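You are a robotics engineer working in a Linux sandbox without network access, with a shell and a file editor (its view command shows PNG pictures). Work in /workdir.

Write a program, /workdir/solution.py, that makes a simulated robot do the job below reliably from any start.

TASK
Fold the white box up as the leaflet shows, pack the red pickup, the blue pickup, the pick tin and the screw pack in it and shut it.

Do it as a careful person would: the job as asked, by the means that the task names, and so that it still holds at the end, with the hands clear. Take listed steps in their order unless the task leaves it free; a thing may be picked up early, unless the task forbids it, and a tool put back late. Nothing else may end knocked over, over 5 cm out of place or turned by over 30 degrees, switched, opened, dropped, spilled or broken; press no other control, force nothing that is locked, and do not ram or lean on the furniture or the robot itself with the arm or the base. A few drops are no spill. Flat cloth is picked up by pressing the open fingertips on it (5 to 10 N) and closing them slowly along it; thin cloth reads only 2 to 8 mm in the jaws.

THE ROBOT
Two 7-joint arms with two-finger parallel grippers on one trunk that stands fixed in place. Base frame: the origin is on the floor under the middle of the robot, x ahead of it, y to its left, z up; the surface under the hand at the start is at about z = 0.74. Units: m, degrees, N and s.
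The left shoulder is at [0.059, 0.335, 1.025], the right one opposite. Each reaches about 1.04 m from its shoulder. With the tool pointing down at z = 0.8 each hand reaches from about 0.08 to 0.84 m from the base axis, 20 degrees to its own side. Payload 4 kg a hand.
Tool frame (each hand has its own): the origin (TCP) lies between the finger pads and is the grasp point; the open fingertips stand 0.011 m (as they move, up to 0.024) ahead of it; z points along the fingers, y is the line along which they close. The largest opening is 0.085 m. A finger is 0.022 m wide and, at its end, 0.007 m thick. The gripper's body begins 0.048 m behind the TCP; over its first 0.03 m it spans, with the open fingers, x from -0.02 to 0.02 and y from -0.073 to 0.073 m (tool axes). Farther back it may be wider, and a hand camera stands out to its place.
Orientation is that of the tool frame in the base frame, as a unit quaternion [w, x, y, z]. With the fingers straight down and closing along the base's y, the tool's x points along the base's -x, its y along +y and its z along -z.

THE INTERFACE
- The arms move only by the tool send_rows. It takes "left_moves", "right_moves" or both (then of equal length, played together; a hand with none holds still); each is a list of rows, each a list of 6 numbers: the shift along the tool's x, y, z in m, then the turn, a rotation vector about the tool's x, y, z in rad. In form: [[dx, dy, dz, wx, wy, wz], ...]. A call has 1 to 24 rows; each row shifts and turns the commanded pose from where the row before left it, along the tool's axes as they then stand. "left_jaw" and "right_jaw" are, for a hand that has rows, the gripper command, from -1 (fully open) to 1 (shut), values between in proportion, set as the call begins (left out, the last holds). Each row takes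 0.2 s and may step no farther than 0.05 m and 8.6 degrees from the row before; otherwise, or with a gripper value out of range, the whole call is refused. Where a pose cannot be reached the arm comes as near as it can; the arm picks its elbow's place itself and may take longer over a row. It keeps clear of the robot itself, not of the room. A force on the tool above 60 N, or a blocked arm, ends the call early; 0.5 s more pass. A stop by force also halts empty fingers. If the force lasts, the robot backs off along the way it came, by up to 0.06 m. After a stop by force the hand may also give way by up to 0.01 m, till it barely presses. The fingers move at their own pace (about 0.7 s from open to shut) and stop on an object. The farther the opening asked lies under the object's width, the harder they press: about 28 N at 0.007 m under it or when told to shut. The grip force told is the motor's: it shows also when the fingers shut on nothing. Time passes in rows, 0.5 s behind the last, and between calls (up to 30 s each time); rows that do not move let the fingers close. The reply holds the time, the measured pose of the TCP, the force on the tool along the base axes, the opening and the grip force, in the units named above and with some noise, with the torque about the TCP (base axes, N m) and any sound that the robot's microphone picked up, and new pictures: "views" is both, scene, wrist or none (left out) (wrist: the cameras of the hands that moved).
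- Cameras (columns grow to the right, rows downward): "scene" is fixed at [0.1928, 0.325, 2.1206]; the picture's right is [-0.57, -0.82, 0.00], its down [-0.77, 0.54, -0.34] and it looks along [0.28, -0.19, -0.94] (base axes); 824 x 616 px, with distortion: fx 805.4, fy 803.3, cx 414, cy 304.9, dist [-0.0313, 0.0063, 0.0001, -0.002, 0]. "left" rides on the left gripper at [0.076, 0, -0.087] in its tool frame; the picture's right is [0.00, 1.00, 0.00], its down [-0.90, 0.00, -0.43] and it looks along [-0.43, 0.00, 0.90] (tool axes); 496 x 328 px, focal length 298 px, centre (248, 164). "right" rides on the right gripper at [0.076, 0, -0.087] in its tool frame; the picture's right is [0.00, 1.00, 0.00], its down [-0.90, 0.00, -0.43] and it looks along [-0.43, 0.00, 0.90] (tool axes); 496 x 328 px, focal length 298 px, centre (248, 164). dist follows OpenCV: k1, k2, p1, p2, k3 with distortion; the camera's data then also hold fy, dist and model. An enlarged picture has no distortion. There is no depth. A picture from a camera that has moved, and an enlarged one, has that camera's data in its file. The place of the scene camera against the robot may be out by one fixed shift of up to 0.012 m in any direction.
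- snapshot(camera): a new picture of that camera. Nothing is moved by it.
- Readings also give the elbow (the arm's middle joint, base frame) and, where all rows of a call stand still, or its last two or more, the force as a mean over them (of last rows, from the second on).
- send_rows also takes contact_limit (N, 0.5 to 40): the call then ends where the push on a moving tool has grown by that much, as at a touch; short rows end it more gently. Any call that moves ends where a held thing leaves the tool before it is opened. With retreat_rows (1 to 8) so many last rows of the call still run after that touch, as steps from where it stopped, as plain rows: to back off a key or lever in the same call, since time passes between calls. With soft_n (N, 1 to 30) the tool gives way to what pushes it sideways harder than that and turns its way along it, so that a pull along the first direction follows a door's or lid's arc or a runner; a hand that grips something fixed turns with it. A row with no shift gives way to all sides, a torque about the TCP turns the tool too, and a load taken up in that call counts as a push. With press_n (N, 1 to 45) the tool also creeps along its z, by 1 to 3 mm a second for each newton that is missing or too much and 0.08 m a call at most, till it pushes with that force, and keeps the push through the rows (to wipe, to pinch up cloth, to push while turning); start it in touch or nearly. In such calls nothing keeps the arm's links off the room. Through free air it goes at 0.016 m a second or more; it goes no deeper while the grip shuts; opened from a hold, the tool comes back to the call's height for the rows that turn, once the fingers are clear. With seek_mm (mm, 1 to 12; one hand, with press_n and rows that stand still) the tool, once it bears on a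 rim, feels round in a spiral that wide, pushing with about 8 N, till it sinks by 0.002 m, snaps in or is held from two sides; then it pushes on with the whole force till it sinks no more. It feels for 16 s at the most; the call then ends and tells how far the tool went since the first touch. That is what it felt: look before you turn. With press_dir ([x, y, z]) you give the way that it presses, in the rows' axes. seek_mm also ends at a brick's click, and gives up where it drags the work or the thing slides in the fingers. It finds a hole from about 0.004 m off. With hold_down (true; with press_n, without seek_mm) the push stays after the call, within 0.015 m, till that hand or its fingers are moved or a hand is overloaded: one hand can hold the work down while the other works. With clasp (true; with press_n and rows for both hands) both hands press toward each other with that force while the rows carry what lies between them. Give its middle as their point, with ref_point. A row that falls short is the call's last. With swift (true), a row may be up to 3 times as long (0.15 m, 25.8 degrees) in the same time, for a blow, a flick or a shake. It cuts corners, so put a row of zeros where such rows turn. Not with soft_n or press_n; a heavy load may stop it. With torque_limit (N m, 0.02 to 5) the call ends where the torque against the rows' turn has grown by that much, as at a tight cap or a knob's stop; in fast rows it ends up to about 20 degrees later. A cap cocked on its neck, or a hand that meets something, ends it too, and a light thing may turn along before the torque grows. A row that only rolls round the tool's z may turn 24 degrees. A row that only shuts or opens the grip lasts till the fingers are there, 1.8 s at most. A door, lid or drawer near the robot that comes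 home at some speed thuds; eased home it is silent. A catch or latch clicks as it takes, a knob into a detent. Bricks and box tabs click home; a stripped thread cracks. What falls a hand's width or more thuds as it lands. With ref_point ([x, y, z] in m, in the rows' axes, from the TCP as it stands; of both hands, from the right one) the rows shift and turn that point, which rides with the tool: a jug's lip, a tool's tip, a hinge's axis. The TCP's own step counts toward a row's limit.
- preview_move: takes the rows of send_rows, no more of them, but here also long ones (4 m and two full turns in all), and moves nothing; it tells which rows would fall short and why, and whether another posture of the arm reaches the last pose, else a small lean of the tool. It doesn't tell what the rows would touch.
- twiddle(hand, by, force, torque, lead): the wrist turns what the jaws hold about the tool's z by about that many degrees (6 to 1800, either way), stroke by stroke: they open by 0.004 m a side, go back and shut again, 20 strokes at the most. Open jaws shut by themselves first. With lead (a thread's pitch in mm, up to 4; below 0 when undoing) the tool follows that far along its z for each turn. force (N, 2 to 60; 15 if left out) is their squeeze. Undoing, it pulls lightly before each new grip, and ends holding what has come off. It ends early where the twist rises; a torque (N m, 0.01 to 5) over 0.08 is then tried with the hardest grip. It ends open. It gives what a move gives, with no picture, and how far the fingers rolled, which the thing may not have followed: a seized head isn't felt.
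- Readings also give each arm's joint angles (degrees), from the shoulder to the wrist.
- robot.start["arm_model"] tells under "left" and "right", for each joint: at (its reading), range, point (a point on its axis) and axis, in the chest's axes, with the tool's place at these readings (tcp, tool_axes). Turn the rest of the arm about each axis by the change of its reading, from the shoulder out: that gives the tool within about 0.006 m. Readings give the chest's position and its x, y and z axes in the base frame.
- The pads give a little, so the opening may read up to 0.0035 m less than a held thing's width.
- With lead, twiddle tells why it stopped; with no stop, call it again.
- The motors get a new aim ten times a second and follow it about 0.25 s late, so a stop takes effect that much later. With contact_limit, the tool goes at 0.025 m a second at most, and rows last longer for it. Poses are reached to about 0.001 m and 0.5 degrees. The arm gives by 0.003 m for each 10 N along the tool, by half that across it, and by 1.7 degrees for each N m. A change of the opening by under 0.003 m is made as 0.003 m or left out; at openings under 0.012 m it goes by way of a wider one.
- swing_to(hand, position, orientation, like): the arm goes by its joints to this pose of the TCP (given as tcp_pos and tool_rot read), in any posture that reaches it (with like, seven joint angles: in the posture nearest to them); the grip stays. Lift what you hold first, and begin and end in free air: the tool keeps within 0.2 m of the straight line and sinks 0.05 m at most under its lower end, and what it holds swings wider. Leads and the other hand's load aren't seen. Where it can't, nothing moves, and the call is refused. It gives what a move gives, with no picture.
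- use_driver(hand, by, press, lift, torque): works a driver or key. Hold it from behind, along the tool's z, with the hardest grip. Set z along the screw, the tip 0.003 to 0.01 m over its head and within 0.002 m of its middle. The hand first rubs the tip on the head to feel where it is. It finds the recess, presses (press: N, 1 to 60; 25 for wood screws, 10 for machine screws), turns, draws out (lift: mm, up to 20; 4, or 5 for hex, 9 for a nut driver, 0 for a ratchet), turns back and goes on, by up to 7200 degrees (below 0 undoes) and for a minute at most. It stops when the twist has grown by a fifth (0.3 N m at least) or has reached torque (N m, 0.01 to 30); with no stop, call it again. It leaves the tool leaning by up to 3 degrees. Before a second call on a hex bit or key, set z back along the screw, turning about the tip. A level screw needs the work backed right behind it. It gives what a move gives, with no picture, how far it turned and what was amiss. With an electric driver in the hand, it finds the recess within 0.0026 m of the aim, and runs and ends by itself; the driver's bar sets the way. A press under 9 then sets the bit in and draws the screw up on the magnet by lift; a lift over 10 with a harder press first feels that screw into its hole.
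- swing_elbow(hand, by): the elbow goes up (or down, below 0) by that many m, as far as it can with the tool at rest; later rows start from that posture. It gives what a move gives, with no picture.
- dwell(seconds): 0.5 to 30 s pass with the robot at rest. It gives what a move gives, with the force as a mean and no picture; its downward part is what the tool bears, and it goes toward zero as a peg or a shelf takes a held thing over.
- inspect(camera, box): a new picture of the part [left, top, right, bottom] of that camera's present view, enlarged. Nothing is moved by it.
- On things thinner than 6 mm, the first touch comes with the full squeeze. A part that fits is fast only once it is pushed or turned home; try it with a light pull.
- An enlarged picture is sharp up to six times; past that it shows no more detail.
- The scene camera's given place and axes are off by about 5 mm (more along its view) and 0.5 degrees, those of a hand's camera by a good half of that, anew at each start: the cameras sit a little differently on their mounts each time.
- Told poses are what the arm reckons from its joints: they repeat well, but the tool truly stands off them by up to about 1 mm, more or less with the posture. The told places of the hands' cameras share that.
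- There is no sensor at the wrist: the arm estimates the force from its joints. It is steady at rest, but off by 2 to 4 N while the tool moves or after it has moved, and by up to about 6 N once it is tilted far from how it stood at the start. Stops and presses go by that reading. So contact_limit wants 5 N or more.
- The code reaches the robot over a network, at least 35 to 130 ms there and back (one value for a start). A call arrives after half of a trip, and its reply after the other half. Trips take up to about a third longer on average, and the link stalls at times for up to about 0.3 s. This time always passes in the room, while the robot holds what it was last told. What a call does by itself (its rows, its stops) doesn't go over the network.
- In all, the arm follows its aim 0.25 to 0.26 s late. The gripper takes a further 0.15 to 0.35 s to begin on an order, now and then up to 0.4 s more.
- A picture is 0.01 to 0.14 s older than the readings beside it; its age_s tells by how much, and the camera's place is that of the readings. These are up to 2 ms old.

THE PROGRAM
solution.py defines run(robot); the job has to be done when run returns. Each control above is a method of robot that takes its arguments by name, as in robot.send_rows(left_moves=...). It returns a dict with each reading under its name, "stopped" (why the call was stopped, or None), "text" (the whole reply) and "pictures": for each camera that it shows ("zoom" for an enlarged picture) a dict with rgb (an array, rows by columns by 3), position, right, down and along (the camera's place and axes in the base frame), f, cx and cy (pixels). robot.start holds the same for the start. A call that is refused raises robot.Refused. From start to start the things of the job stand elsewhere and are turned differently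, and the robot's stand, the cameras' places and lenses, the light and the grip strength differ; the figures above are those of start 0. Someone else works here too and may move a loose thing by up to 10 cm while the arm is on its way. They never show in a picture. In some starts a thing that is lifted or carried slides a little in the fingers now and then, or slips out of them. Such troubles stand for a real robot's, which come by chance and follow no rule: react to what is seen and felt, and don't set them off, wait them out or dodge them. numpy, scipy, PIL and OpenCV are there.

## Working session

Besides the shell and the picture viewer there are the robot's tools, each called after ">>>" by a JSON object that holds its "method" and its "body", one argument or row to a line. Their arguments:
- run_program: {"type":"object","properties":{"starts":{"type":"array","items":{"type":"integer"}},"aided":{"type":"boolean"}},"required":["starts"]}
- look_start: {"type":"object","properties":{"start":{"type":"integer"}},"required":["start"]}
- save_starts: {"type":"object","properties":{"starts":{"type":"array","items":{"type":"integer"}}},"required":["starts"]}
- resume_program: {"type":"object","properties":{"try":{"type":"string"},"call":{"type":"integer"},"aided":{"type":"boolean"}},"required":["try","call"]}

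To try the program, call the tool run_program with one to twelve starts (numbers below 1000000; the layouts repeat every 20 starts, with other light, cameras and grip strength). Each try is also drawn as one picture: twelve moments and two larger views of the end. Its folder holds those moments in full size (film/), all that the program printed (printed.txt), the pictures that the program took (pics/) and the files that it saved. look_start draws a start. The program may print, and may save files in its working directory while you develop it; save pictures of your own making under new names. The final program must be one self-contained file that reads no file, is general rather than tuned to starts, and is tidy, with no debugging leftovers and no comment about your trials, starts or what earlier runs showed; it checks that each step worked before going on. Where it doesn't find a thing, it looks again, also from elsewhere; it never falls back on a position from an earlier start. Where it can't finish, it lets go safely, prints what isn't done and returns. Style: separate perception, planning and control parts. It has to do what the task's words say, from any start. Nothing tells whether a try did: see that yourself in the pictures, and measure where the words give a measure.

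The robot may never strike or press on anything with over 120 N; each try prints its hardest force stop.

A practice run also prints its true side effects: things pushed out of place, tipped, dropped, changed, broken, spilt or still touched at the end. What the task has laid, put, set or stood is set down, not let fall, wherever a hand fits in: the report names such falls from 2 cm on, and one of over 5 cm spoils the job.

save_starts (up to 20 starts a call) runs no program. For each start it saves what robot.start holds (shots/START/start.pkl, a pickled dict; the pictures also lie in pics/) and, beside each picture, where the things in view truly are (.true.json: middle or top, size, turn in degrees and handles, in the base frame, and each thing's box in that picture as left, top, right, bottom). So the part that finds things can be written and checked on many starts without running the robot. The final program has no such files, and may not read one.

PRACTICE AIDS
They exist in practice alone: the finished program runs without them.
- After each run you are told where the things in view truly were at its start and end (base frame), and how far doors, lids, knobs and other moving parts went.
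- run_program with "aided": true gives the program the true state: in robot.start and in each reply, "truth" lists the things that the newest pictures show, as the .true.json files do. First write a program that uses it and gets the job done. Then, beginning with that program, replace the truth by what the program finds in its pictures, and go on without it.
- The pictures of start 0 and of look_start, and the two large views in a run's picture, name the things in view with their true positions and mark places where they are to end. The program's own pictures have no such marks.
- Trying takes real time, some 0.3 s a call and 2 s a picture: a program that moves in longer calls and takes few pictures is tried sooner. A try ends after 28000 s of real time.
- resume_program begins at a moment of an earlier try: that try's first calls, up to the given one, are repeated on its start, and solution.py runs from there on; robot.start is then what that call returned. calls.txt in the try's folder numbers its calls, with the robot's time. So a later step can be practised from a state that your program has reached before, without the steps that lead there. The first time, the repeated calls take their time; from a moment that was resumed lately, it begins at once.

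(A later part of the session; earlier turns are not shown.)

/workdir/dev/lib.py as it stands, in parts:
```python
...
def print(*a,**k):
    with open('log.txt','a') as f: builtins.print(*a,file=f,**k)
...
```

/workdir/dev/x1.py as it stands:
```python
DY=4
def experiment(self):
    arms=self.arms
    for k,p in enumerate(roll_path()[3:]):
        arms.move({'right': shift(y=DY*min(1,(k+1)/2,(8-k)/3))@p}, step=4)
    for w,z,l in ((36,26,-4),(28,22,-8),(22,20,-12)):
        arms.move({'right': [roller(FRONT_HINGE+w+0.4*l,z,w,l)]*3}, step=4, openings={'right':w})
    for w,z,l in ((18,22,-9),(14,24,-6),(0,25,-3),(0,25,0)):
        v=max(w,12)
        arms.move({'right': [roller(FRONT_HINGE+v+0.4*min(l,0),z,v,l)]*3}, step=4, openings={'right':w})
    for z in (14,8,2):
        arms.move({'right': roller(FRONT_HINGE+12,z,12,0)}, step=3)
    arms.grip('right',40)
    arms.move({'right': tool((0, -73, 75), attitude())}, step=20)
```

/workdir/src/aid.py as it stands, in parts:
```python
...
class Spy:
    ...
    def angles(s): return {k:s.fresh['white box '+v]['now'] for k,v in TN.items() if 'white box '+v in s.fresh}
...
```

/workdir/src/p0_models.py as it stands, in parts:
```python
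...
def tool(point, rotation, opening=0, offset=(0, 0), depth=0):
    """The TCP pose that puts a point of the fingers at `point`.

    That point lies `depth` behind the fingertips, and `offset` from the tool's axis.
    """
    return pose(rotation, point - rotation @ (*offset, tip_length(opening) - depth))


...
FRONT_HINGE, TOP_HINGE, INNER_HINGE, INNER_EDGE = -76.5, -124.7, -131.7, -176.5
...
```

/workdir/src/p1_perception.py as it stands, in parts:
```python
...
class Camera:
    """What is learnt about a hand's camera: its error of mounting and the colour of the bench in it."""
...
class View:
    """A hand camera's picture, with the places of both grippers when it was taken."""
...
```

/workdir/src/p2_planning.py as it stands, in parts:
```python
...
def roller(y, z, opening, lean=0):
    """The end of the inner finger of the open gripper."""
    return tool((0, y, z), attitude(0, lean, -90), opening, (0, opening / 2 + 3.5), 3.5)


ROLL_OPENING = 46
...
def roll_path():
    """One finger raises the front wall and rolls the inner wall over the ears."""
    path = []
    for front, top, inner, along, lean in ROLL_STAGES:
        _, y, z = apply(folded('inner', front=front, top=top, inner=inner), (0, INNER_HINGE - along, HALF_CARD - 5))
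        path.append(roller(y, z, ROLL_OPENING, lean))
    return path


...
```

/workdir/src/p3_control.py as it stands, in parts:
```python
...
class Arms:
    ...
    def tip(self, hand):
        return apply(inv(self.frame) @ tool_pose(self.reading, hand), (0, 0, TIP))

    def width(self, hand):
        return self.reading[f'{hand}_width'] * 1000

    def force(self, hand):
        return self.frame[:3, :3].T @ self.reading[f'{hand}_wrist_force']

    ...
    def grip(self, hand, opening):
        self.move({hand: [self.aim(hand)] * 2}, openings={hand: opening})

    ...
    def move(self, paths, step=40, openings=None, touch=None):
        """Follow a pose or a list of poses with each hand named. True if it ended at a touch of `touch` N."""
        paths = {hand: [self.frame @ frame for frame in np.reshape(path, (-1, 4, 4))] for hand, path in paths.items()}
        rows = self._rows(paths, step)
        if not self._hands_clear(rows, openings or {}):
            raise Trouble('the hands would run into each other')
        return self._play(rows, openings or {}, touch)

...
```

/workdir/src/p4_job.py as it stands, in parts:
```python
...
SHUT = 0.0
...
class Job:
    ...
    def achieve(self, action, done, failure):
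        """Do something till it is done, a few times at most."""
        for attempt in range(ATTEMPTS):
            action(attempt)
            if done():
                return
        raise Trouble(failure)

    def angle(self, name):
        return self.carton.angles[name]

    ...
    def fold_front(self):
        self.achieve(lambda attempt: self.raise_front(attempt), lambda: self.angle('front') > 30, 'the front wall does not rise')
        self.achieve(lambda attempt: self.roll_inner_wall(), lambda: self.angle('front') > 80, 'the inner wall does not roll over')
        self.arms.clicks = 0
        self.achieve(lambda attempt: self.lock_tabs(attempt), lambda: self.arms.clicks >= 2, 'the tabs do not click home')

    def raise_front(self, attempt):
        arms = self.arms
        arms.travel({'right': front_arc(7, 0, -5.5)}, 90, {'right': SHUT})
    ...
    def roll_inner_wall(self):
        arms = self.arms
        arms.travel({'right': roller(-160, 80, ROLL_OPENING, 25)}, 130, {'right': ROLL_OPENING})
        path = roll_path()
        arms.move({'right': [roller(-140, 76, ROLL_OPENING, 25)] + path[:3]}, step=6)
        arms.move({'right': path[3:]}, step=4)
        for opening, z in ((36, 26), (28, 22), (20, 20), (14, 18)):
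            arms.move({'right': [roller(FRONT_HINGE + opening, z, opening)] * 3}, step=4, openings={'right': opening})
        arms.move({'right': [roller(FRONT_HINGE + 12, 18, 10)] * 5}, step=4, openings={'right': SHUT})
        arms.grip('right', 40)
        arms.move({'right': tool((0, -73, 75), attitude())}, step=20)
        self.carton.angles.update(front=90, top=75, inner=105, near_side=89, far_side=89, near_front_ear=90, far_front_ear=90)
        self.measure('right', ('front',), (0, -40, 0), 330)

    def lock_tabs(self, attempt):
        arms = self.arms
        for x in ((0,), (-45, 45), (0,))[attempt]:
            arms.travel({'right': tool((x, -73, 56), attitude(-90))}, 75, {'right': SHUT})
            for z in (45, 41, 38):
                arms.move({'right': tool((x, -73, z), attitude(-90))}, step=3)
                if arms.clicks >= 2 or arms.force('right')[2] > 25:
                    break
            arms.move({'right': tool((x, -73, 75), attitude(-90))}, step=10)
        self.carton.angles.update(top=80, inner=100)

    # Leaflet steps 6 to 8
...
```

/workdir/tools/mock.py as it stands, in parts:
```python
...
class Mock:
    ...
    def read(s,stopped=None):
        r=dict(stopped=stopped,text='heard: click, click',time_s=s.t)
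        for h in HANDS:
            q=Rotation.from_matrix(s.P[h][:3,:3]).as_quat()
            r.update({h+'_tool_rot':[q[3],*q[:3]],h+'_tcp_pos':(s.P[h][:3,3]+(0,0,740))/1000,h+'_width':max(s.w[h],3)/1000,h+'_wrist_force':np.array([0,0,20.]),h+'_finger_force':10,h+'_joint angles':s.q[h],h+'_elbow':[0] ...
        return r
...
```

>>> {"method": "resume_program", "body": {
  "try": "046_start2",
  "call": 140,
  "aided": true
}}

```text
start 2: the program ran to its end; ended at 337 s after 20 calls; force stops 0; side effects: order box is still touched; picture: runs/050_start2/film.png
truly, at the start (base frame, m): white box middle [0.504, 0.146, 0.741], turned -2.0 degrees; red pickup middle [0.416, -0.113, 0.75], turned 70.0 degrees; white box inside top [0.504, 0.147, 0.743], turned -2.0 degrees; blue pickup middle [0.518, -0.115, 0.75], turned 83.0 degrees; pick tin middle [0.604, -0.086, 0.749], turned -160.0 degrees; screw pack middle [0.676, -0.196, 0.749], turned 71.0 degrees; cream dome knob middle [0.51, -0.275, 0.749], turned 90.0 degrees; white box back wall middle [0.508, 0.246, 0.741], turned to -0.0 degrees (shut 90.0, open 0.0); control pot middle [0.489, -0.341, 0.756], turned -82.0 degrees; cream dome knob middle [0.58, -0.275, 0.749], turned 90.0 degrees; white box left back ear middle [0.397, 0.25, 0.741], turned to 0.0 degrees (shut 90.0, open 0.0); control pot middle [0.559, -0.338, 0.756], turned -102.0 degrees; white box lid middle [0.512, 0.342, 0.741], turned to 0.0 degrees (shut 90.0, open 0.0); white box left lid wing middle [0.412, 0.349, 0.741], turned to 0.0 degrees (shut 90.0, open 0.0); white box left side middle [0.393, 0.15, 0.741], turned to 0.0 degrees (shut 90.0, open 0.0); white box right back ear middle [0.618, 0.241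, 0.741], turned to 0.0 degrees (shut 90.0, open 0.0)
truly, at the end (base frame, m): white box middle [0.51, 0.148, 0.741], turned -2.0 degrees; red pickup middle [0.416, -0.113, 0.75], turned 70.0 degrees; white box inside top [0.51, 0.149, 0.743], turned -2.0 degrees; blue pickup middle [0.518, -0.115, 0.75], turned 83.0 degrees; pick tin middle [0.604, -0.086, 0.749], turned -160.0 degrees; white box back wall middle [0.513, 0.248, 0.741], turned to 0.0 degrees (shut 90.0, open 0.0); white box wall top middle [0.508, 0.074, 0.79], turned to 79.7 degrees (shut 90.0, open 0.0); white box inner wall middle [0.508, 0.078, 0.767], turned to 99.3 degrees (shut 90.0, open 0.0); white box front wall middle [0.508, 0.071, 0.766], turned to 89.5 degrees (shut 90.0, open 0.0); white box right back ear middle [0.6, 0.246, 0.765], turned to -1.0 degrees (shut 90.0, open 0.0); white box left back ear middle [0.425, 0.25, 0.765], turned to -1.0 degrees (shut 90.0, open 0.0); white box right side middle [0.597, 0.145, 0.766], turned to 88.8 degrees (shut 90.0, open 0.0); white box left side middle [0.423, 0.15, 0.766], turned to 88.8 degrees (shut 90.0, open 0.0); white box lid middle [0.515, 0.344, 0.741], turned to -0.0 degrees (shut 90.0, open 0.0); white box right lid wing middle [0.616, 0.344, 0.742], turned to 0.0 degrees (shut 90.0, open 0.0); white box left lid wing middle [0.415, 0.35, 0.742], turned to 0.0 degrees (shut 90.0, open 0.0)
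truly, parts that move: white box back wall turns from 90 (shut) to 0 (open) degrees: -0 at the start, -0 to 0.2 on the way, 0 at the end; white box left back ear turns from 90 (shut) to 0 (open) degrees: 0 at the start, -1 to 0 on the way, -1 at the end; white box lid turns from 90 (shut) to 0 (open) degrees: 0 at the start, 0 to 0 on the way, -0 at the end; white box left lid wing turns from 90 (shut) to 0 (open) degrees: 0 at the start, 0 to 0 on the way, 0 at the end; white box left side turns from 90 (shut) to 0 (open) degrees: 0 at the start, 0 to 90.4 on the way, 88.8 at the end; white box right back ear turns from 90 (shut) to 0 (open) degrees: 0 at the start, -1 to 0 on the way, -1 at the end; white box inner wall turns from 90 (shut) to 0 (open) degrees: -0 at the start, -0 to 108.6 on the way, 99.3 at the end; white box wall top turns from 90 (shut) to 0 (open) degrees: -0 at the start, -0 to 98.4 on the way, 79.7 at the end
DONE
```

```bash
cd /workdir && ./ps; sed -i 's/^DY=.*/DY=4/' dev/x1.py; ./mk truth at=046:140 exp=dev/x1.py last=4
```

```text
STEP 4 raise the front wall and lock the inner wall call 140 t=310 real=0
141 r [-0 -88 76] e[-0 1 -0] F[-1 -3 1] w46 ns=74 fs=74 nfe=86 ffe=86 fr=80 top=40 in=4
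142 r [-0 -78 76] e[-0 0 1] F[1 -2 1] w46 nfe=94 ffe=94 fr=86
143 r [-0 -68 68] e[-0 2 2] F[-1 -0 1] w46 nfe=103 ffe=103 fr=90 top=51 in=9
144 r [-0 -63 60] e[-0 3 4] F[0 2 5] w46 ns=80 fs=80 nfe=110 ffe=110 top=60 in=12
145 r [-0 -62 54] e[-0 3 6] F[-1 1 6] w47 ns=83 fs=83 top=65 in=15
146 r [-0 -62 44] e[-0 4 5] F[1 3 6] w47 ns=89 fs=89 top=78 in=20
147 r [-0 -64 34] e[-0 2 2] F[1 0 3] w46 nfe=93 ffe=93 top=96
148 r [-0 -65 29] e[-0 3 3] F[-0 0 5] w46 top=98 in=23
149 r [-0 -61 25] e[-1 2 3] F[1 1 5] w37 in=33
150 r [-0 -66 23] e[-0 3 3] F[-2 2 5] w30 g4 nfe=90 ffe=90 in=48
151 r [-0 -70 21] e[0 0 0] F[-2 -0 1] w26 g9 STOP row 3 (right hand): the held thing left the tool; the commanded pose top=95 in=62
152 r [0 -73 22] e[0 2 2] F[-2 2 3] w22 g10 top=84 in=78
153 r [0 -75 23] e[1 1 1] F[-1 1 4] w18 g10 top=75 in=92
154 r [1 -76 23] e[1 -1 1] F[1 -4 3] w10 g18 top=72 in=108
155 r [1 -76 23] e[1 -2 1] F[0 -2 3] w9 g26 
156 r [1 -76 23] e[1 -2 12] F[-3 -6 19] w9 g26 
157 r [1 -76 22] e[1 -2 18] F[-5 -9 28] w10 g26 
158 r [1 -75 19] e[2 -2 21] F[-5 -11 33] w10 g26 heard: click, click top=80 in=101
159 r [2 -76 19] e[2 -2 21] F[1 1 -2] w40 
160 r [0 -73 75] e[0 -0 0] F[0 -1 -1] w40 
END call 160 t=337 real=32 ns=89 fs=89 nfe=90 ffe=90 fr=90 top=80 in=99
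resume 046_start2 call 140
```

>>> {"method": "resume_program", "body": {
  "try": "046_start2",
  "call": 140,
  "aided": true
}}

```text
start 2: the program ran to its end; ended at 339 s after 20 calls; force stops 0; side effects: order box is still touched; picture: runs/051_start2/film.png
truly, at the start (base frame, m): white box middle [0.504, 0.146, 0.741], turned -2.0 degrees; red pickup middle [0.416, -0.113, 0.75], turned 70.0 degrees; white box inside top [0.504, 0.147, 0.743], turned -2.0 degrees; blue pickup middle [0.518, -0.115, 0.75], turned 83.0 degrees; pick tin middle [0.604, -0.086, 0.749], turned -160.0 degrees; screw pack middle [0.676, -0.196, 0.749], turned 71.0 degrees; cream dome knob middle [0.51, -0.275, 0.749], turned 90.0 degrees; white box back wall middle [0.508, 0.246, 0.741], turned to -0.0 degrees (shut 90.0, open 0.0); control pot middle [0.489, -0.341, 0.756], turned -82.0 degrees; cream dome knob middle [0.58, -0.275, 0.749], turned 90.0 degrees; white box left back ear middle [0.397, 0.25, 0.741], turned to 0.0 degrees (shut 90.0, open 0.0); control pot middle [0.559, -0.338, 0.756], turned -102.0 degrees; white box lid middle [0.512, 0.342, 0.741], turned to 0.0 degrees (shut 90.0, open 0.0); white box left lid wing middle [0.412, 0.349, 0.741], turned to 0.0 degrees (shut 90.0, open 0.0); white box left side middle [0.393, 0.15, 0.741], turned to 0.0 degrees (shut 90.0, open 0.0); white box right back ear middle [0.618, 0.241, 0.741], turned to 0.0 degrees (shut 90.0, open 0.0)
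truly, at the end (base frame, m): white box middle [0.509, 0.149, 0.741], turned -2.0 degrees; red pickup middle [0.416, -0.113, 0.75], turned 70.0 degrees; white box inside top [0.509, 0.15, 0.743], turned -2.0 degrees; blue pickup middle [0.518, -0.115, 0.75], turned 83.0 degrees; pick tin middle [0.604, -0.086, 0.749], turned -160.0 degrees; white box back wall middle [0.512, 0.249, 0.742], turned to 0.0 degrees (shut 90.0, open 0.0); white box wall top middle [0.506, 0.075, 0.79], turned to 79.7 degrees (shut 90.0, open 0.0); white box inner wall middle [0.506, 0.079, 0.767], turned to 99.3 degrees (shut 90.0, open 0.0); white box front wall middle [0.506, 0.072, 0.766], turned to 89.5 degrees (shut 90.0, open 0.0); white box right back ear middle [0.6, 0.245, 0.765], turned to -1.0 degrees (shut 90.0, open 0.0); white box left back ear middle [0.425, 0.252, 0.765], turned to -1.0 degrees (shut 90.0, open 0.0); white box right side middle [0.596, 0.145, 0.766], turned to 88.8 degrees (shut 90.0, open 0.0); white box left side middle [0.422, 0.152, 0.766], turned to 88.8 degrees (shut 90.0, open 0.0); white box lid middle [0.516, 0.345, 0.742], turned to -0.0 degrees (shut 90.0, open 0.0); white box right lid wing middle [0.616, 0.344, 0.742], turned to 0.0 degrees (shut 90.0, open 0.0); white box left lid wing middle [0.416, 0.352, 0.742], turned to 0.0 degrees (shut 90.0, open 0.0)
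truly, parts that move: white box back wall turns from 90 (shut) to 0 (open) degrees: -0 at the start, -0 to -0 on the way, 0 at the end; white box left back ear turns from 90 (shut) to 0 (open) degrees: 0 at the start, -1 to 0 on the way, -1 at the end; white box lid turns from 90 (shut) to 0 (open) degrees: 0 at the start, 0 to 0 on the way, -0 at the end; white box left lid wing turns from 90 (shut) to 0 (open) degrees: 0 at the start, 0 to 0 on the way, 0 at the end; white box left side turns from 90 (shut) to 0 (open) degrees: 0 at the start, 0 to 90.1 on the way, 88.8 at the end; white box right back ear turns from 90 (shut) to 0 (open) degrees: 0 at the start, -1 to 0 on the way, -1 at the end; white box inner wall turns from 90 (shut) to 0 (open) degrees: 3 at the start, 3 to 108.6 on the way, 99.3 at the end; white box wall top turns from 90 (shut) to 0 (open) degrees: 35.4 at the start, 35.4 to 97 on the way, 79.7 at the end
DONE
```

```bash
cd /workdir && ./ps
```

```text
STEP 4 raise the front wall and lock the inner wall call 140 t=310 real=0
141 r [-0 -84 76] e[-0 1 -0] F[-0 -3 1] w46 ns=74 fs=74 nfe=89 ffe=89 fr=83 top=39 in=4
142 r [-0 -69 75] e[-0 1 0] F[1 -1 -1] w46 nfe=102 ffe=102 fr=92
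143 r [-0 -60 67] e[-0 1 1] F[1 -1 2] w46 ns=77 fs=77 nfe=109 ffe=108 top=50 in=9
144 r [0 -54 60] e[0 2 4] F[-0 -1 4] w47 ns=80 fs=80 nfe=112 ffe=112 top=58 in=14
145 r [-0 -52 54] e[-0 4 6] F[-0 0 7] w48 in=20
146 r [-0 -53 46] e[-0 4 7] F[-0 -0 8] w48 ns=86 fs=86 top=64 in=28
147 r [0 -58 36] e[0 1 -0] F[0 -1 2] w46 STOP row 2 (right hand): the held thing left the tool; the commanded pose nfe=95 ffe=95 top=74 in=38
148 r [0 -64 26] e[0 2 0] F[-0 1 0] w46 ns=89 fs=89 top=86 in=41
149 r [-0 -62 22] e[-0 1 -0] F[0 -0 0] w36 nfe=91 ffe=91 fr=89 top=96
150 r [-0 -68 22] e[-0 1 2] F[-1 -0 5] w30 in=52
151 r [-0 -71 21] e[-0 3 2] F[-2 -0 6] w26 g10 top=93 in=65
152 r [-0 -72 21] e[-0 3 1] F[2 2 5] w22 g9 top=83 in=79
153 r [0 -73 22] e[0 2 1] F[1 2 5] w17 g8 top=74 in=94
154 r [0 -75 22] e[0 -0 -0] F[0 -2 5] w10 g18 in=109
155 r [0 -75 21] e[0 -1 -0] F[2 -3 4] w9 g17 
156 r [0 -74 21] e[1 -1 10] F[-2 -7 21] w10 g17 in=104
157 r [1 -74 17] e[1 -1 13] F[-4 -8 24] w9 g19 heard: click, click top=80 in=101
158 r [2 -74 11] e[2 -1 13] F[-3 -9 23] w9 g17 
159 r [1 -75 11] e[1 -1 13] F[-0 -1 -1] w40 
160 r [0 -72 73] e[0 0 -2] F[1 -1 -2] w40 
END call 160 t=339 real=38 ns=89 fs=89 nfe=90 ffe=90 fr=90 top=80 in=99
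```

```bash
cd /workdir && sed -i 's/^DY=.*/DY=-11/' dev/x1.py; ./mk truth at=046:140 exp=dev/x1.py last=4
```

```text
resume 046_start2 call 140
```

>>> {"method": "resume_program", "body": {
  "try": "046_start2",
  "call": 140,
  "aided": true
}}

```text
start 2: the program ran to its end; ended at 338 s after 20 calls; force stops 0; side effects: order box is still touched; picture: runs/052_start2/film.png
truly, at the start (base frame, m): white box middle [0.504, 0.146, 0.741], turned -2.0 degrees; red pickup middle [0.416, -0.113, 0.75], turned 70.0 degrees; white box inside top [0.504, 0.147, 0.743], turned -2.0 degrees; blue pickup middle [0.518, -0.115, 0.75], turned 83.0 degrees; pick tin middle [0.604, -0.086, 0.749], turned -160.0 degrees; screw pack middle [0.676, -0.196, 0.749], turned 71.0 degrees; cream dome knob middle [0.51, -0.275, 0.749], turned 90.0 degrees; white box back wall middle [0.508, 0.246, 0.741], turned to -0.0 degrees (shut 90.0, open 0.0); control pot middle [0.489, -0.341, 0.756], turned -82.0 degrees; cream dome knob middle [0.58, -0.275, 0.749], turned 90.0 degrees; white box left back ear middle [0.397, 0.25, 0.741], turned to 0.0 degrees (shut 90.0, open 0.0); control pot middle [0.559, -0.338, 0.756], turned -102.0 degrees; white box lid middle [0.512, 0.342, 0.741], turned to 0.0 degrees (shut 90.0, open 0.0); white box left lid wing middle [0.412, 0.349, 0.741], turned to 0.0 degrees (shut 90.0, open 0.0); white box left side middle [0.393, 0.15, 0.741], turned to 0.0 degrees (shut 90.0, open 0.0); white box right back ear middle [0.618, 0.241, 0.741], turned to 0.0 degrees (shut 90.0, open 0.0)
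truly, at the end (base frame, m): white box middle [0.51, 0.148, 0.741], turned -2.0 degrees; red pickup middle [0.416, -0.113, 0.75], turned 70.0 degrees; white box inside top [0.51, 0.15, 0.743], turned -2.0 degrees; blue pickup middle [0.518, -0.115, 0.75], turned 83.0 degrees; pick tin middle [0.604, -0.086, 0.749], turned -160.0 degrees; white box back wall middle [0.513, 0.249, 0.741], turned to 0.0 degrees (shut 90.0, open 0.0); white box wall top middle [0.508, 0.075, 0.79], turned to 79.8 degrees (shut 90.0, open 0.0); white box inner wall middle [0.508, 0.078, 0.767], turned to 99.2 degrees (shut 90.0, open 0.0); white box front wall middle [0.508, 0.071, 0.766], turned to 89.5 degrees (shut 90.0, open 0.0); white box right back ear middle [0.6, 0.246, 0.765], turned to -1.0 degrees (shut 90.0, open 0.0); white box left back ear middle [0.425, 0.251, 0.765], turned to -1.0 degrees (shut 90.0, open 0.0); white box right side middle [0.597, 0.146, 0.766], turned to 88.8 degrees (shut 90.0, open 0.0); white box left side middle [0.423, 0.15, 0.766], turned to 88.8 degrees (shut 90.0, open 0.0); white box lid middle [0.515, 0.344, 0.741], turned to -0.0 degrees (shut 90.0, open 0.0); white box right lid wing middle [0.616, 0.345, 0.742], turned to 0.0 degrees (shut 90.0, open 0.0); white box left lid wing middle [0.415, 0.35, 0.742], turned to 0.0 degrees (shut 90.0, open 0.0)
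truly, parts that move: white box back wall turns from 90 (shut) to 0 (open) degrees: -0 at the start, -0 to -0 on the way, 0 at the end; white box left back ear turns from 90 (shut) to 0 (open) degrees: 0 at the start, -1 to 0 on the way, -1 at the end; white box lid turns from 90 (shut) to 0 (open) degrees: 0 at the start, 0 to 0 on the way, -0 at the end; white box left lid wing turns from 90 (shut) to 0 (open) degrees: 0 at the start, 0 to 0 on the way, 0 at the end; white box left side turns from 90 (shut) to 0 (open) degrees: 0 at the start, 0 to 91.7 on the way, 88.8 at the end; white box right back ear turns from 90 (shut) to 0 (open) degrees: 0 at the start, -1 to 0 on the way, -1 at the end; white box inner wall turns from 90 (shut) to 0 (open) degrees: 3 at the start, 3 to 109.4 on the way, 99.2 at the end; white box wall top turns from 90 (shut) to 0 (open) degrees: 35.4 at the start, 35.4 to 97.1 on the way, 79.8 at the end
DONE
```

```bash
cd /workdir && ./ps
```

```text
STEP 4 raise the front wall and lock the inner wall call 140 t=310 real=0
141 r [0 -91 76] e[0 1 -0] F[-0 -2 1] w46 ns=74 fs=74 nfe=86 ffe=86 fr=78 top=40 in=4
142 r [-0 -84 76] e[-1 1 1] F[1 -1 1] w46 nfe=88 fr=82
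143 r [0 -75 68] e[0 1 2] F[-0 -1 2] w46 nfe=98 ffe=98 fr=85 top=53 in=10
144 r [0 -69 60] e[1 3 4] F[2 1 5] w46 ns=80 fs=80 nfe=105 ffe=105 fr=88 top=63 in=12
145 r [0 -68 54] e[1 4 6] F[2 2 7] w47 ns=83 fs=83 top=71
146 r [0 -69 44] e[0 3 4] F[2 2 5] w46 ns=91 fs=91 nfe=101 ffe=101 fr=85 top=90
147 r [0 -65 40] e[1 5 8] F[2 3 10] w48 g3 
148 r [0 -62 37] e[1 9 11] F[1 7 14] w50 g7 in=17
149 r [-0 -62 23] e[0 0 0] F[-0 -0 -1] w35 STOP row 5 (right hand): the held thing left the tool; the commanded pose nfe=91 ffe=91 fr=90 top=94 in=42
150 r [0 -69 23] e[0 0 3] F[-2 1 3] w28 g6 top=97 in=54
151 r [0 -72 23] e[1 2 4] F[-1 3 6] w25 g8 in=62
152 r [0 -72 23] e[1 2 3] F[1 2 4] w23 g13 top=93 in=66
153 r [0 -73 24] e[1 3 2] F[-0 3 2] w19 g16 top=82 in=81
154 r [0 -74 24] e[1 1 3] F[1 -1 4] w13 g22 top=71 in=101
155 r [1 -75 24] e[1 -2 3] F[-1 -3 6] w9 g23 in=109
156 r [1 -75 24] e[1 -2 14] F[-4 -9 23] w9 g23 
157 r [1 -75 23] e[1 -1 19] F[-6 -10 31] w10 g24 heard: click, click top=80 in=101
158 r [2 -75 19] e[2 -2 21] F[-7 -10 33] w9 g24 
159 r [2 -75 19] e[3 -2 21] F[-1 -0 -1] w40 
160 r [0 -73 75] e[0 -0 0] F[0 2 -3] w40 
END call 160 t=338 real=35 ns=89 fs=89 nfe=90 ffe=90 fr=90 top=80 in=99
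```

```bash
cd /workdir && python3 - <<'EOF'
p='src/p2_planning.py'; s=open(p).read()
s=s.replace("""        path.append(roller(y, z, ROLL_OPENING, lean))
    return path
""","""        path.append(roller(y - 1.5, z, ROLL_OPENING, lean))
    return path


ROLL_PINCHES = (   # opening, height and lean; as the hand rights itself, the inner finger lifts the tabs over the floor
    (36, 26, -4), (28, 22, -8), (22, 20, -12), (18, 22, -9), (14, 24, -6), (0, 25, -3), (0, 25, 0))


def roll_pinch(opening, z, lean):
    \"\"\"The fingers on both faces of the doubled front wall.\"\"\"
    opening = max(opening, 12)
    return roller(FRONT_HINGE + opening + 0.4 * lean, z, opening, lean)
""")
open(p,'w').write(s)
p='src/p4_job.py'; s=open(p).read()
a=s.index("        for opening, z in ((36, 26), (28, 22)"); b=s.index("        arms.grip('right', 40)\n        arms.move({'right': tool((0, -73, 75)")
s=s[:a]+"""        for stages in (ROLL_PINCHES, ROLL_PINCHES[2:], ROLL_PINCHES[2:]):
            for opening, z, lean in stages:
                arms.move({'right': [roll_pinch(opening, z, lean)] * 3}, step=4, openings={'right': opening})
            if arms.width('right') < 11.5:
                break
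        for z in (14, 8, 2, -3):
            if arms.width('right') < 11.5 and arms.clicks < 2 and arms.force('right')[2] < 38:
                arms.move({'right': roll_pinch(SHUT, z, 0)}, step=3)
        arms.move({'right': roll_pinch(SHUT, arms.tip('right')[2] + 3, 0)}, step=6)
"""+s[b:]
s=s.replace("""        self.achieve(lambda attempt: self.roll_inner_wall(), lambda: self.angle('front') > 80, 'the inner wall does not roll over')
        self.arms.clicks = 0
        self.achieve(lambda attempt: self.lock_tabs(attempt), lambda: self.arms.clicks >= 2, 'the tabs do not click home')
""","""        self.arms.clicks = 0
        self.achieve(lambda attempt: self.roll_inner_wall(), lambda: self.angle('front') > 80, 'the inner wall does not roll over')
        if self.arms.clicks < 2:
            self.achieve(self.press_tabs, lambda: self.arms.clicks >= 2, 'the tabs do not click home')
""")
s=s.replace("def lock_tabs(self, attempt)","def press_tabs(self, attempt)").replace("front=90, top=75, inner=105, near_side=89","front=90, top=80, inner=100, near_side=89").replace("        self.carton.angles.update(top=80, inner=100)\n","")
open(p,'w').write(s)
EOF
./mk truth from=044:4
```

```text
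resume 044_start2 call 121
```

>>> {"method": "resume_program", "body": {
  "try": "044_start2",
  "call": 121,
  "aided": true
}}

```text
start 2: the program ran to its end; ended at 625 s after 189 calls; force stops 0; side effects: none; picture: runs/053_start2/film.png
truly, at the start (base frame, m): white box middle [0.504, 0.146, 0.741], turned -2.0 degrees; red pickup middle [0.416, -0.113, 0.75], turned 70.0 degrees; white box inside top [0.504, 0.147, 0.743], turned -2.0 degrees; blue pickup middle [0.518, -0.115, 0.75], turned 83.0 degrees; pick tin middle [0.604, -0.086, 0.749], turned -160.0 degrees; screw pack middle [0.676, -0.196, 0.749], turned 71.0 degrees; cream dome knob middle [0.51, -0.275, 0.749], turned 90.0 degrees; white box back wall middle [0.508, 0.246, 0.741], turned to -0.0 degrees (shut 90.0, open 0.0); control pot middle [0.489, -0.341, 0.756], turned -82.0 degrees; cream dome knob middle [0.58, -0.275, 0.749], turned 90.0 degrees; white box left back ear middle [0.397, 0.25, 0.741], turned to 0.0 degrees (shut 90.0, open 0.0); control pot middle [0.559, -0.338, 0.756], turned -102.0 degrees; white box lid middle [0.512, 0.342, 0.741], turned to 0.0 degrees (shut 90.0, open 0.0); white box left lid wing middle [0.412, 0.349, 0.741], turned to 0.0 degrees (shut 90.0, open 0.0); white box left side middle [0.393, 0.15, 0.741], turned to 0.0 degrees (shut 90.0, open 0.0); white box right back ear middle [0.618, 0.241, 0.741], turned to 0.0 degrees (shut 90.0, open 0.0)
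truly, at the end (base frame, m): white box middle [0.556, 0.091, 0.741], turned 92.0 degrees; red pickup middle [0.416, -0.113, 0.75], turned 70.0 degrees; white box inside top [0.555, 0.091, 0.743], turned 92.0 degrees; blue pickup middle [0.518, -0.115, 0.75], turned 83.0 degrees; pick tin middle [0.52, 0.151, 0.753], turned -40.0 degrees; screw pack middle [0.676, -0.196, 0.749], turned 71.0 degrees; white box lid middle [0.384, 0.086, 0.813], turned to -0.7 degrees (shut 90.0, open 0.0); white box lid flap middle [0.329, 0.085, 0.875], turned to 59.7 degrees (shut 90.0, open 0.0); white box left lid wing middle [0.393, -0.005, 0.827], turned to 56.8 degrees (shut 90.0, open 0.0); white box right lid wing middle [0.388, 0.179, 0.827], turned to 56.1 degrees (shut 90.0, open 0.0); white box left back ear middle [0.483, 0.029, 0.766], turned to 85.4 degrees (shut 90.0, open 0.0); white box back wall middle [0.46, 0.088, 0.756], turned to 37.1 degrees (shut 90.0, open 0.0); white box right back ear middle [0.479, 0.149, 0.766], turned to 84.9 degrees (shut 90.0, open 0.0); white box left side middle [0.559, 0.005, 0.766], turned to 89.7 degrees (shut 90.0, open 0.0); white box right side middle [0.554, 0.178, 0.766], turned to 89.3 degrees (shut 90.0, open 0.0); white box wall top middle [0.63, 0.093, 0.79], turned to 80.3 degrees (shut 90.0, open 0.0)
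truly, parts that move: white box back wall turns from 90 (shut) to 0 (open) degrees: -0 at the start, -1.4 to 86.2 on the way, 37.1 at the end; white box left back ear turns from 90 (shut) to 0 (open) degrees: 0 at the start, -1 to 146.9 on the way, 85.4 at the end; white box lid turns from 90 (shut) to 0 (open) degrees: 0 at the start, -0.7 to 11.2 on the way, -0.7 at the end; white box left lid wing turns from 90 (shut) to 0 (open) degrees: 0 at the start, 0 to 104.1 on the way, 56.8 at the end; white box left side turns from 90 (shut) to 0 (open) degrees: 0 at the start, 0 to 90.1 on the way, 89.7 at the end; white box right back ear turns from 90 (shut) to 0 (open) degrees: 0 at the start, -1 to 145.3 on the way, 84.9 at the end; white box right side turns from 90 (shut) to 0 (open) degrees: 75.3 at the start, 74.2 to 91.6 on the way, 89.3 at the end; white box right front ear turns from 90 (shut) to 0 (open) degrees: 78.9 at the start, 78.8 to 93.6 on the way, 89.6 at the end
FAIL 7 Trouble('the pick tin is not in the box')
```

```bash
cd /workdir && ./pr last . 190 | sed -n '/^14[3-9]/,$p' | sed -E 's/\.[0-9]([] ])/\1/g; s/  +/ /g' | head -150
```

```text
143 roll_inner_wall:1268 r [-0 -62 25] e[-0 2 2] F[1 -0 4] w36 s635 J-68,84,101 top=97 in=35
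144 roll_inner_wall:1268 r [-0 -67 23] e[-0 2 3] F[-0 0 4] w29 g4 s647 J-66,87,102 nfe=90 ffe=90 in=51
145 roll_inner_wall:1268 r [-0 -71 22] e[-0 3 3] F[1 2 4] w26 g10 s660 J-65,91,104 in=62
146 roll_inner_wall:1268 r [-0 -71 22] e[-0 4 2] F[-0 3 1] w22 g11 s647 J-66,87,102 top=85 in=76
147 roll_inner_wall:1268 r [-0 -72 23] e[-0 4 1] F[-0 3 -0] w17 g9 s634 J-67,84,101 top=75 in=93
148 roll_inner_wall:1268 r [-0 -74 23] e[-0 1 1] F[0 -2 2] w10 g26 s622 J-69,81,100 top=70 in=110
149 roll_inner_wall:1268 r [-0 -74 23] e[-0 -0 2] F[-0 -3 3] w9 g26 s611 J-70,79,99 
150 roll_inner_wall:1273 r [-0 -74 23] e[-0 0 13] F[-4 -7 20] w9 g26 s610 J-70,79,99 
151 roll_inner_wall:1273 r [-0 -73 23] e[-0 0 18] F[-6 -9 29] w10 g26 s609 J-70,79,99 top=74 in=107
152 roll_inner_wall:1273 r [0 -73 19] e[1 0 21] F[-5 -9 33] w10 g26 s609 J-69,78,99 heard: click, click top=81 in=100
153 roll_inner_wall:1274 r [0 -74 19] e[1 -0 0] F[1 -2 -0] w10 g26 s611 J-69,78,99 
154 roll_inner_wall:1275 r [-0 -73 19] e[-0 1 0] F[1 -1 -1] w40 s611 J-69,78,99 
155 roll_inner_wall:1276 r [-0 -72 75] e[-0 1 0] F[-2 0 -2] w40 s620 J-72,83,101 
156 roll_inner_wall:1278 r [-0 -60 196] e[-0 1 -1] F[0 1 -2] w85 s565 J-73,58,21 
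 FIT 158_roll_inner_wall [508 149 -2] moved [0 -0 -0] fr=90 top=80 in=99 ns=89 nfe=90 fs=89 ffe=90
STEP 5 fold the back ears in call 158 t=339 real=90
159 fold_back_ears:1294 l [-2 50 39] e[1 -1 -1] F[0 -1 1] w0 s463 J-5,51,141 E0.41 
 GAP fold_back_ears:1295 False [109 105 101 86 72 60 51 43 37 36 36 38 43 38 28 28 28 4 14 28 52 54]
160 fold_back_ears:1295 r [-86 -77 105] e[0 1 -1] F[-1 -0 1] w85 s407 J-64,15,5 
161 fold_back_ears:1295 l [-3 50 110] e[-1 -0 0] F[0 0 0] w0 s470 J-2,58,134 E0.39 
164 fold_back_ears:1295 l [-21 40 237] e[-0 1 0] F[1 -0 2] w85 s407 J4,36,-33 E0.31 
 FIT 166_fold_back_ears [507 149 -2] moved [-1 -0 0] fr=90 top=80 in=99 ns=89 nfe=90 fs=89 ffe=90
167 fold_back_ears:1296 r [-86 -5 22] e[0 1 -1] F[-0 -1 0] w30 s441 J-41,-1,-2 
168 fold_back_ears:1297 r [-85 -5 22] e[1 1 -0] F[-1 -1 1] w3 g21 s441 J-40,-2,-2 
 PLAN choose_packing_site [467 119 0]
169 fold_back_ears:1301 r [-124 -40 23] e[1 1 0] F[-1 -0 0] w3 g21 s396 J-33,-11,0 
171 fold_back_ears:1303 l [-20 39 237] e[0 -0 0] F[-2 1 2] w85 s393 J2,39,-50 E0.32 
 FIT 173_fold_back_ears [468 119 0] moved [0 -0 0] fr=90 top=80 in=99 ns=90 nfe=90 fs=89 ffe=90
176 fold_ear:1228 l [111 111 28] e[0 0 -0] F[0 -0 -1] w0 s467 J-4,28,27 E0.35 
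177 fold_ear:1229 l [53 45 28] e[-0 -0 -0] F[-2 -1 1] w0 s416 J-7,19,23 E0.32 fbe=145
179 fold_ear:1232 l [56 103 68] e[-0 -0 -0] F[0 2 3] w0 s420 J-6,28,26 E0.35 fbe=85
180 fold_ear:1228 l [56 103 74] e[0 -0 -0] F[1 -1 1] w0 s422 J-5,28,25 E0.35 
183 fold_ear:1228 l [-112 111 28] e[-1 0 -0] F[1 1 1] w0 s359 J-3,36,25 E0.34 
184 fold_ear:1229 l [-53 45 28] e[0 -0 -0] F[0 1 -0] w0 s422 J-2,40,14 E0.30 nbe=147
186 fold_ear:1232 l [-56 103 68] e[0 -0 0] F[-0 -2 0] w0 s421 J-0,48,17 E0.33 nbe=85
187 action:1220 l [-56 103 110] e[0 -0 0] F[0 1 1] w0 s432 J1,54,14 E0.33 
190 action:1220 l [-20 69 197] e[0 -0 0] F[-1 -1 1] w85 s356 J2,29,-49 E0.31 
 FIT 192_action [468 119 0] moved [0 0 0] fr=90 top=80 in=99 ns=90 nfe=90 nbe=85 fs=89 ffe=90 fbe=85
STEP 6 raise the back wall and fold the wings and the tuck flap call 192 t=413 real=171
193 pinch_lid:1340 r [-86 -9 34] e[0 1 -1] F[0 0 -1] w3 g21 s374 J-29,-26,6 
196 pinch_lid:1342 l [-107 246 86] e[-0 -0 -0] F[2 1 2] w50 s354 J-1,44,47 E0.42 
197 pinch_lid:1343 l [-107 229 39] e[-0 -0 -0] F[-0 0 1] w50 s335 J-4,33,51 E0.43 
198 pinch_lid:1345 l [-103 106 153] e[0 0 -0] F[-1 0 1] w50 s316 J-4,33,2 E0.33 | r [-86 -4 23] e[0 1 0] F[1 -1 0] w3 g21 s396 J-32,-12,-1 nbe=88 bk=63 lid=11
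199 pinch_lid:1347 l [-103 107 153] e[0 1 -0] F[1 1 2] w3 g21 s316 J-5,33,1 E0.33 bk=74 lid=6
200 fold_lid_part:1317 l [-103 77 157] e[0 1 0] F[3 2 -1] w3 g21 s347 J-7,38,-36 E0.31 bk=86
202 fold_lid_part:1325 l [-76 67 158] e[-1 1 1] F[-2 2 1] w3 g21 s442 J12,58,-129 E0.25 lid=0 nw=104
204 fold_lid_part:1327 l [-93 134 146] e[0 1 -0] F[-0 0 1] w3 g21 s334 J4,42,-25 E0.34 bk=62 nw=56
205 fold_lid_part:1328 l [-93 134 146] e[0 1 -0] F[-0 -0 0] w30 s334 J4,42,-26 E0.34 bk=53
206 fold_lid_part:1329 l [-100 154 204] e[-0 1 1] F[0 -2 -0] w30 s364 J7,54,-30 E0.34 bk=39
207 fold_lid_part:1331 l [-99 154 230] e[0 1 1] F[-0 1 2] w30 s381 J7,59,-34 E0.34 
210 fold_lid_part:1331 l [-21 119 297] e[-0 -0 0] F[1 1 -1] w85 s409 J-2,47,-26 E0.35 
 FIT 212_fold_lid_part [467 119 -0] moved [-0 0 -0] fr=90 top=80 in=99 bk=39 ns=90 nw=57 nfe=90 nbe=85 fs=89 ffe=90 fbe=85
215 pinch_lid:1342 l [108 225 128] e[-0 0 -0] F[0 1 2] w50 s579 J-0,71,22 E0.40 
216 pinch_lid:1343 l [105 207 80] e[-0 -1 -0] F[0 -1 1] w50 s561 J-1,64,23 E0.40 
217 pinch_lid:1345 l [103 106 153] e[0 0 -0] F[-0 -1 -0] w50 s603 J2,77,2 E0.31 | r [-86 -5 23] e[0 1 0] F[-0 -0 -0] w3 g21 s396 J-32,-12,-1 bk=68 lid=4
218 pinch_lid:1347 l [103 106 153] e[0 1 -0] F[1 -0 1] w3 g21 s603 J2,77,2 E0.31 bk=75
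219 fold_lid_part:1325 l [76 67 159] e[1 1 1] F[2 -0 2] w3 g21 s545 J-17,63,71 E0.30 fw=103
221 fold_lid_part:1327 l [93 134 147] e[0 1 0] F[1 1 2] w3 g21 s563 J-17,67,62 E0.40 bk=60 fw=56
222 fold_lid_part:1328 l [93 134 147] e[0 1 0] F[1 1 2] w30 s563 J-17,67,62 E0.40 bk=53
223 fold_lid_part:1329 l [99 154 203] e[-0 1 1] F[1 -1 1] w30 s590 J-17,77,62 E0.40 bk=39
224 fold_lid_part:1331 l [99 154 230] e[0 1 1] F[1 -0 2] w30 s601 J-17,81,60 E0.40 
227 fold_lid_part:1331 l [-20 119 296] e[1 -0 -0] F[1 1 1] w85 s408 J0,46,-26 E0.35 
 FIT 229_fold_lid_part [467 119 0] moved [-0 -0 0] fr=90 top=80 in=99 bk=39 ns=90 nw=57 nfe=90 nbe=86 fs=89 fw=57 ffe=90 fbe=85
232 pinch_lid:1342 l [19 271 153] e[-0 -0 -0] F[-0 -2 2] w50 s493 J-0,63,33 E0.41 lid=0
233 pinch_lid:1343 l [20 254 106] e[0 0 -0] F[-1 -1 2] w50 s472 J-2,55,34 E0.42 
234 pinch_lid:1345 l [20 116 204] e[0 0 0] F[-1 1 0] w50 s494 J-2,62,1 E0.33 | r [-86 -4 23] e[-0 1 0] F[-1 1 0] w3 g21 s396 J-32,-12,-1 bk=70 lid=4
235 pinch_lid:1347 l [20 116 204] e[0 0 0] F[-1 1 0] w3 g21 s494 J-2,62,1 E0.33 bk=75
236 fold_lid_part:1325 l [19 186 153] e[-0 1 -0] F[-1 -2 1] w3 g21 s547 J16,86,-53 E0.08 fl=107
238 fold_lid_part:1327 l [19 195 162] e[-0 1 0] F[2 -0 1] w3 g21 s487 J5,61,-26 E0.27 fl=60
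239 fold_lid_part:1328 l [19 195 162] e[-0 1 0] F[3 0 1] w30 s487 J5,61,-26 E0.27 lid=1
240 fold_lid_part:1329 l [20 174 219] e[0 1 1] F[2 1 1] w30 s518 J4,71,-25 E0.27 bk=41
241 fold_lid_part:1331 l [19 174 230] e[-0 1 0] F[0 -0 0] w30 s523 J4,73,-24 E0.27 
243 fold_lid_part:1331 l [-20 120 296] e[0 -0 -0] F[1 1 2] w85 s408 J1,47,-27 E0.35 
 FIT 245_fold_lid_part [467 119 0] moved [0 -0 -0] fr=90 top=80 in=99 bk=41 fl=57 ns=90 nw=57 nfe=90 nbe=86 fs=89 fw=57 ffe=90 fbe=85
246 fold_lid:1310 r [-86 -4 23] e[0 1 0] F[-0 -0 -1] w25 s396 J-32,-12,-1 
247 fold_lid:1311 r [-86 -51 76] e[0 1 1] F[1 0 1] w25 s374 J-54,4,-3 
STEP 7 pack the things call 247 t=522 real=320
249 pack:1423 l [-20 100 296] e[0 0 -0] F[1 0 2] w85 s413 J-1,47,-32 E0.35 
250 pack:1423 r [-30 -229 180] e[-0 1 0] F[-1 0 0] w25 s496 J-77,77,18 
 FIT 252_pack [468 119 0] moved [0 0 -0] fr=90 top=80 in=99 bk=41 fl=60 ns=90 nw=57 nfe=90 nbe=86 fs=89 fw=56 ffe=90 fbe=85
254 pack:1424 l [-20 219 259] e[-0 -0 -1] F[2 -0 2] w85 s496 J3,71,2 E0.33 
255 pick:1367 r [608 -84 75] e[0 1 -0] F[-1 -1 -1] w85 s616 J-73,84,76 
258 pick:1382 r [602 -84 29] e[-0 0 -0] F[-1 0 -1] w70 s603 J-71,79,73 
259 pick:1383 r [601 -84 0] e[-0 0 -1] F[-0 -1 -2] w70 s600 J-70,77,72 
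260 pick:1384 r [602 -84 0] e[0 1 -0] F[-1 -1 -1] w47 g17 s600 J-70,77,72 
261 pick:1385 r [601 -84 31] e[-0 0 -0] F[-0 -1 -1] w47 g18 s603 J-71,79,73 
262 carry:1400 r [517 149 68] e[2 0 -0] F[-1 0 -1] w47 g17 s676 J-74,89,107 
263 carry:1403 r [516 148 28] e[0 0 -0] F[-1 -0 -0] w47 g17 s670 J-74,86,106 
264 carry:1404 r [516 149 3] e[1 1 0] F[-0 -2 0] w47 g17 s667 J-73,83,105 
265 carry:1405 r [516 149 3] e[0 1 -0] F[-0 -1 -1] w54 s667 J-72,84,105 
266 carry:1407 r [516 149 87] e[1 1 -0] F[-1 -0 -0] w54 s679 J-75,91,108 
267 pack_item:1443 r [0 -30 166] e[0 0 -0] F[-3 0 -0] w85 s529 J-79,56,12 
 FIT 269_pack_item [469 121 1] moved [1 2 1] fr=90 top=80 in=99 bk=41 fl=60 ns=90 nw=57 nfe=90 nbe=86 fs=89 fw=56 ffe=90 fbe=84
270 pick:1367 r [601 -84 74] e[-0 0 -1] F[-1 -0 0] w85 s611 J-74,84,74 
273 search:1139 r [458 -101 286] e[0 0 -0] F[-1 0 -0] w85 s594 J-93,99,76 
276 pick:1367 r [519 160 76] e[1 0 0] F[-0 0 -1] w85 s687 J-62,86,37 
279 pick:1382 r [525 157 38] e[5 3 9] F[3 3 11] w73 g5 s677 J-62,81,35 
280 pick:1383 r [524 155 18] e[4 1 0] F[-0 -0 4] w73 s675 J-61,80,35 STOP row 6 (right hand): changed by as much as was asked; the commanded p fbe=88
281 pick:1389 r [522 154 17] e[2 0 -0] F[0 1 4] w76 s675 J-60,80,35 
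282 pick:1390 r [521 154 64] e[1 0 -4] F[1 1 -0] w70 s682 J-61,85,37 
283 pick:1367 r [521 154 72] e[1 0 -4] F[0 1 -0] w85 s684 J-62,86,37 
286 pick:1367 r [502 150 72] e[1 0 -3] F[-1 0 -3] w85 s668 J-62,84,33 
289 pick:1382 r [504 147 28] e[4 1 -0] F[3 1 4] w74 s657 J-60,78,32 
290 pick:1383 r [503 147 16] e[3 1 0] F[0 -0 2] w75 s656 J-60,77,31 STOP row 6 (right hand): changed by as much as was asked; the commanded p
291 pick:1389 r [502 147 17] e[3 1 1] F[2 1 2] w75 s656 J-60,77,31 
292 pick:1390 r [500 146 65] e[1 0 -2] F[1 1 -1] w70 s663 J-61,82,33 
293 pick:1367 r [500 146 74] e[1 0 -2] F[1 -1 -1] w85 s664 J-62,83,33 
296 pick:1367 r [481 144 74] e[1 0 -2] F[-1 -2 -0] w85 s650 J-62,81,30 
299 pick:1382 r [478 139 28] e[1 1 -1] F[-0 1 -0] w70 s637 J-61,76,27 
300 pick:1383 r [479 138 -0] e[1 1 -1] F[-2 1 -2] w70 s634 J-60,74,26 
301 pick:1384 r [478 138 0] e[1 1 -0] F[-2 0 -0] w50 g16 s634 J-60,74,26 fbe=85 bk=37
302 pick:1385 r [478 139 29] e[0 1 -1] F[-0 0 -3] w50 g16 s637 J-60,76,27 
303 carry:1400 r [517 152 67] e[1 0 -1] F[-1 -1 -2] w50 g16 s678 J-71,88,110 
304 carry:1403 r [518 152 27] e[1 1 -1] F[-1 -1 -2] w50 g15 s673 J-69,84,109 
305 carry:1404 r [517 153 2] e[1 1 -1] F[-0 -1 -1] w50 g16 s670 J-68,82,109 
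306 carry:1405 r [517 153 2] e[1 1 -1] F[-0 -1 -0] w54 s670 J-68,82,109 
307 carry:1407 r [517 151 86] e[1 -0 -2] F[-2 0 -1] w54 s682 J-71,90,111 
308 pack_item:1443 r [1 -30 166] e[1 0 -1] F[-0 0 -0] w85 s534 J-74,54,18 
 FIT 310_pack_item [556 91 91] moved [86 -32 90] fr=90 top=80 in=99 bk=37 fl=60 ns=90 nw=57 nfe=90 nbe=85 fs=89 fw=56 ffe=90 fbe=85
FAIL 7 Trouble('the pick tin is not in the box') []
END call 310 t=625 real=392 ns=90 fs=89 nbe=85 fbe=85 top=80 bk=37 fl=60 nw=57 fw=56
```

```bash
cd /workdir && cat > tools/vw.py <<'EOF'
"""helpers for offline work on saved views"""
import glob,pickle,sys,cv2,numpy as np
exec(''.join(open(f).read() for f in sorted(glob.glob('/workdir/src/p*.py'))))
np.set_printoptions(suppress=True,linewidth=200,precision=1)
def rundir(r):
    r,_,k=r.partition('.'); return sorted(glob.glob(f'/workdir/runs/{r}_start{k or "*"}'))[0]
def records(r):
    out=[]
    with open(rundir(r)+'/views.pkl','rb') as f:
        while True:
            try: d=pickle.load(f)
            except EOFError: return out
            d['picture']['rgb']=cv2.imdecode(d['picture']['rgb'],1); out.append(d)
def mkview(d,cam=None):
    if cam is None:
        cam=Camera.__new__(Camera); cam.mount=d['mount']; cam.wood=d['wood']
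    v=View(cam,d['picture'],d['reading']); v.d=d; return v
def sheet(ims,cols,path='/tmp/a.jpg'):
    ims=list(ims); ims+=[np.zeros_like(ims[0])]*(-len(ims)%cols)
    cv2.imwrite(path,np.vstack([np.hstack(ims[i:i+cols]) for i in range(0,len(ims),cols)])[...,::-1],[1,88])
EOF
cat > /tmp/t.py <<'EOF'
exec(open('/workdir/tools/vw.py').read())
R=records('044')+records('053'); print([d['tag'] for d in R])
ims=[]
for d in R:
    if d['tag'][:3] in('152','166','180') and 'roll' in d['tag']: continue
    im=d['picture']['rgb'].copy(); cv2.putText(im,d['tag']+' '+d['hand'][0],(4,16),0,.6,(255,0,0),2); ims.append(cv2.resize(im,None,fx=.75,fy=.75,interpolation=cv2.INTER_AREA))
sheet(ims[:25],5)
EOF
python3 /tmp/t.py
```

```text
['005_survey', '007_survey', '016_survey', '018_survey', '024_survey', '026_survey', '033_survey', '035_survey', '041_make_room', '054_drag_blank', '077_fold_side', '104_fold_side', '121_action', '138_raise_front', '152_roll_inner_wall', '166_roll_inner_wall', '180_roll_inner_wall', '138_raise_front', '158_roll_inner_wall', '166_fold_back_ears', '173_fold_back_ears', '192_action', '212_fold_lid_part', '229_fold_lid_part', '245_fold_lid_part', '252_pack', '257_pick', '269_pack_item', '272_pick', '275_search', '278_pick', '285_pick', '288_pick', '295_pick', '298_pick', '310_pack_item']
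```

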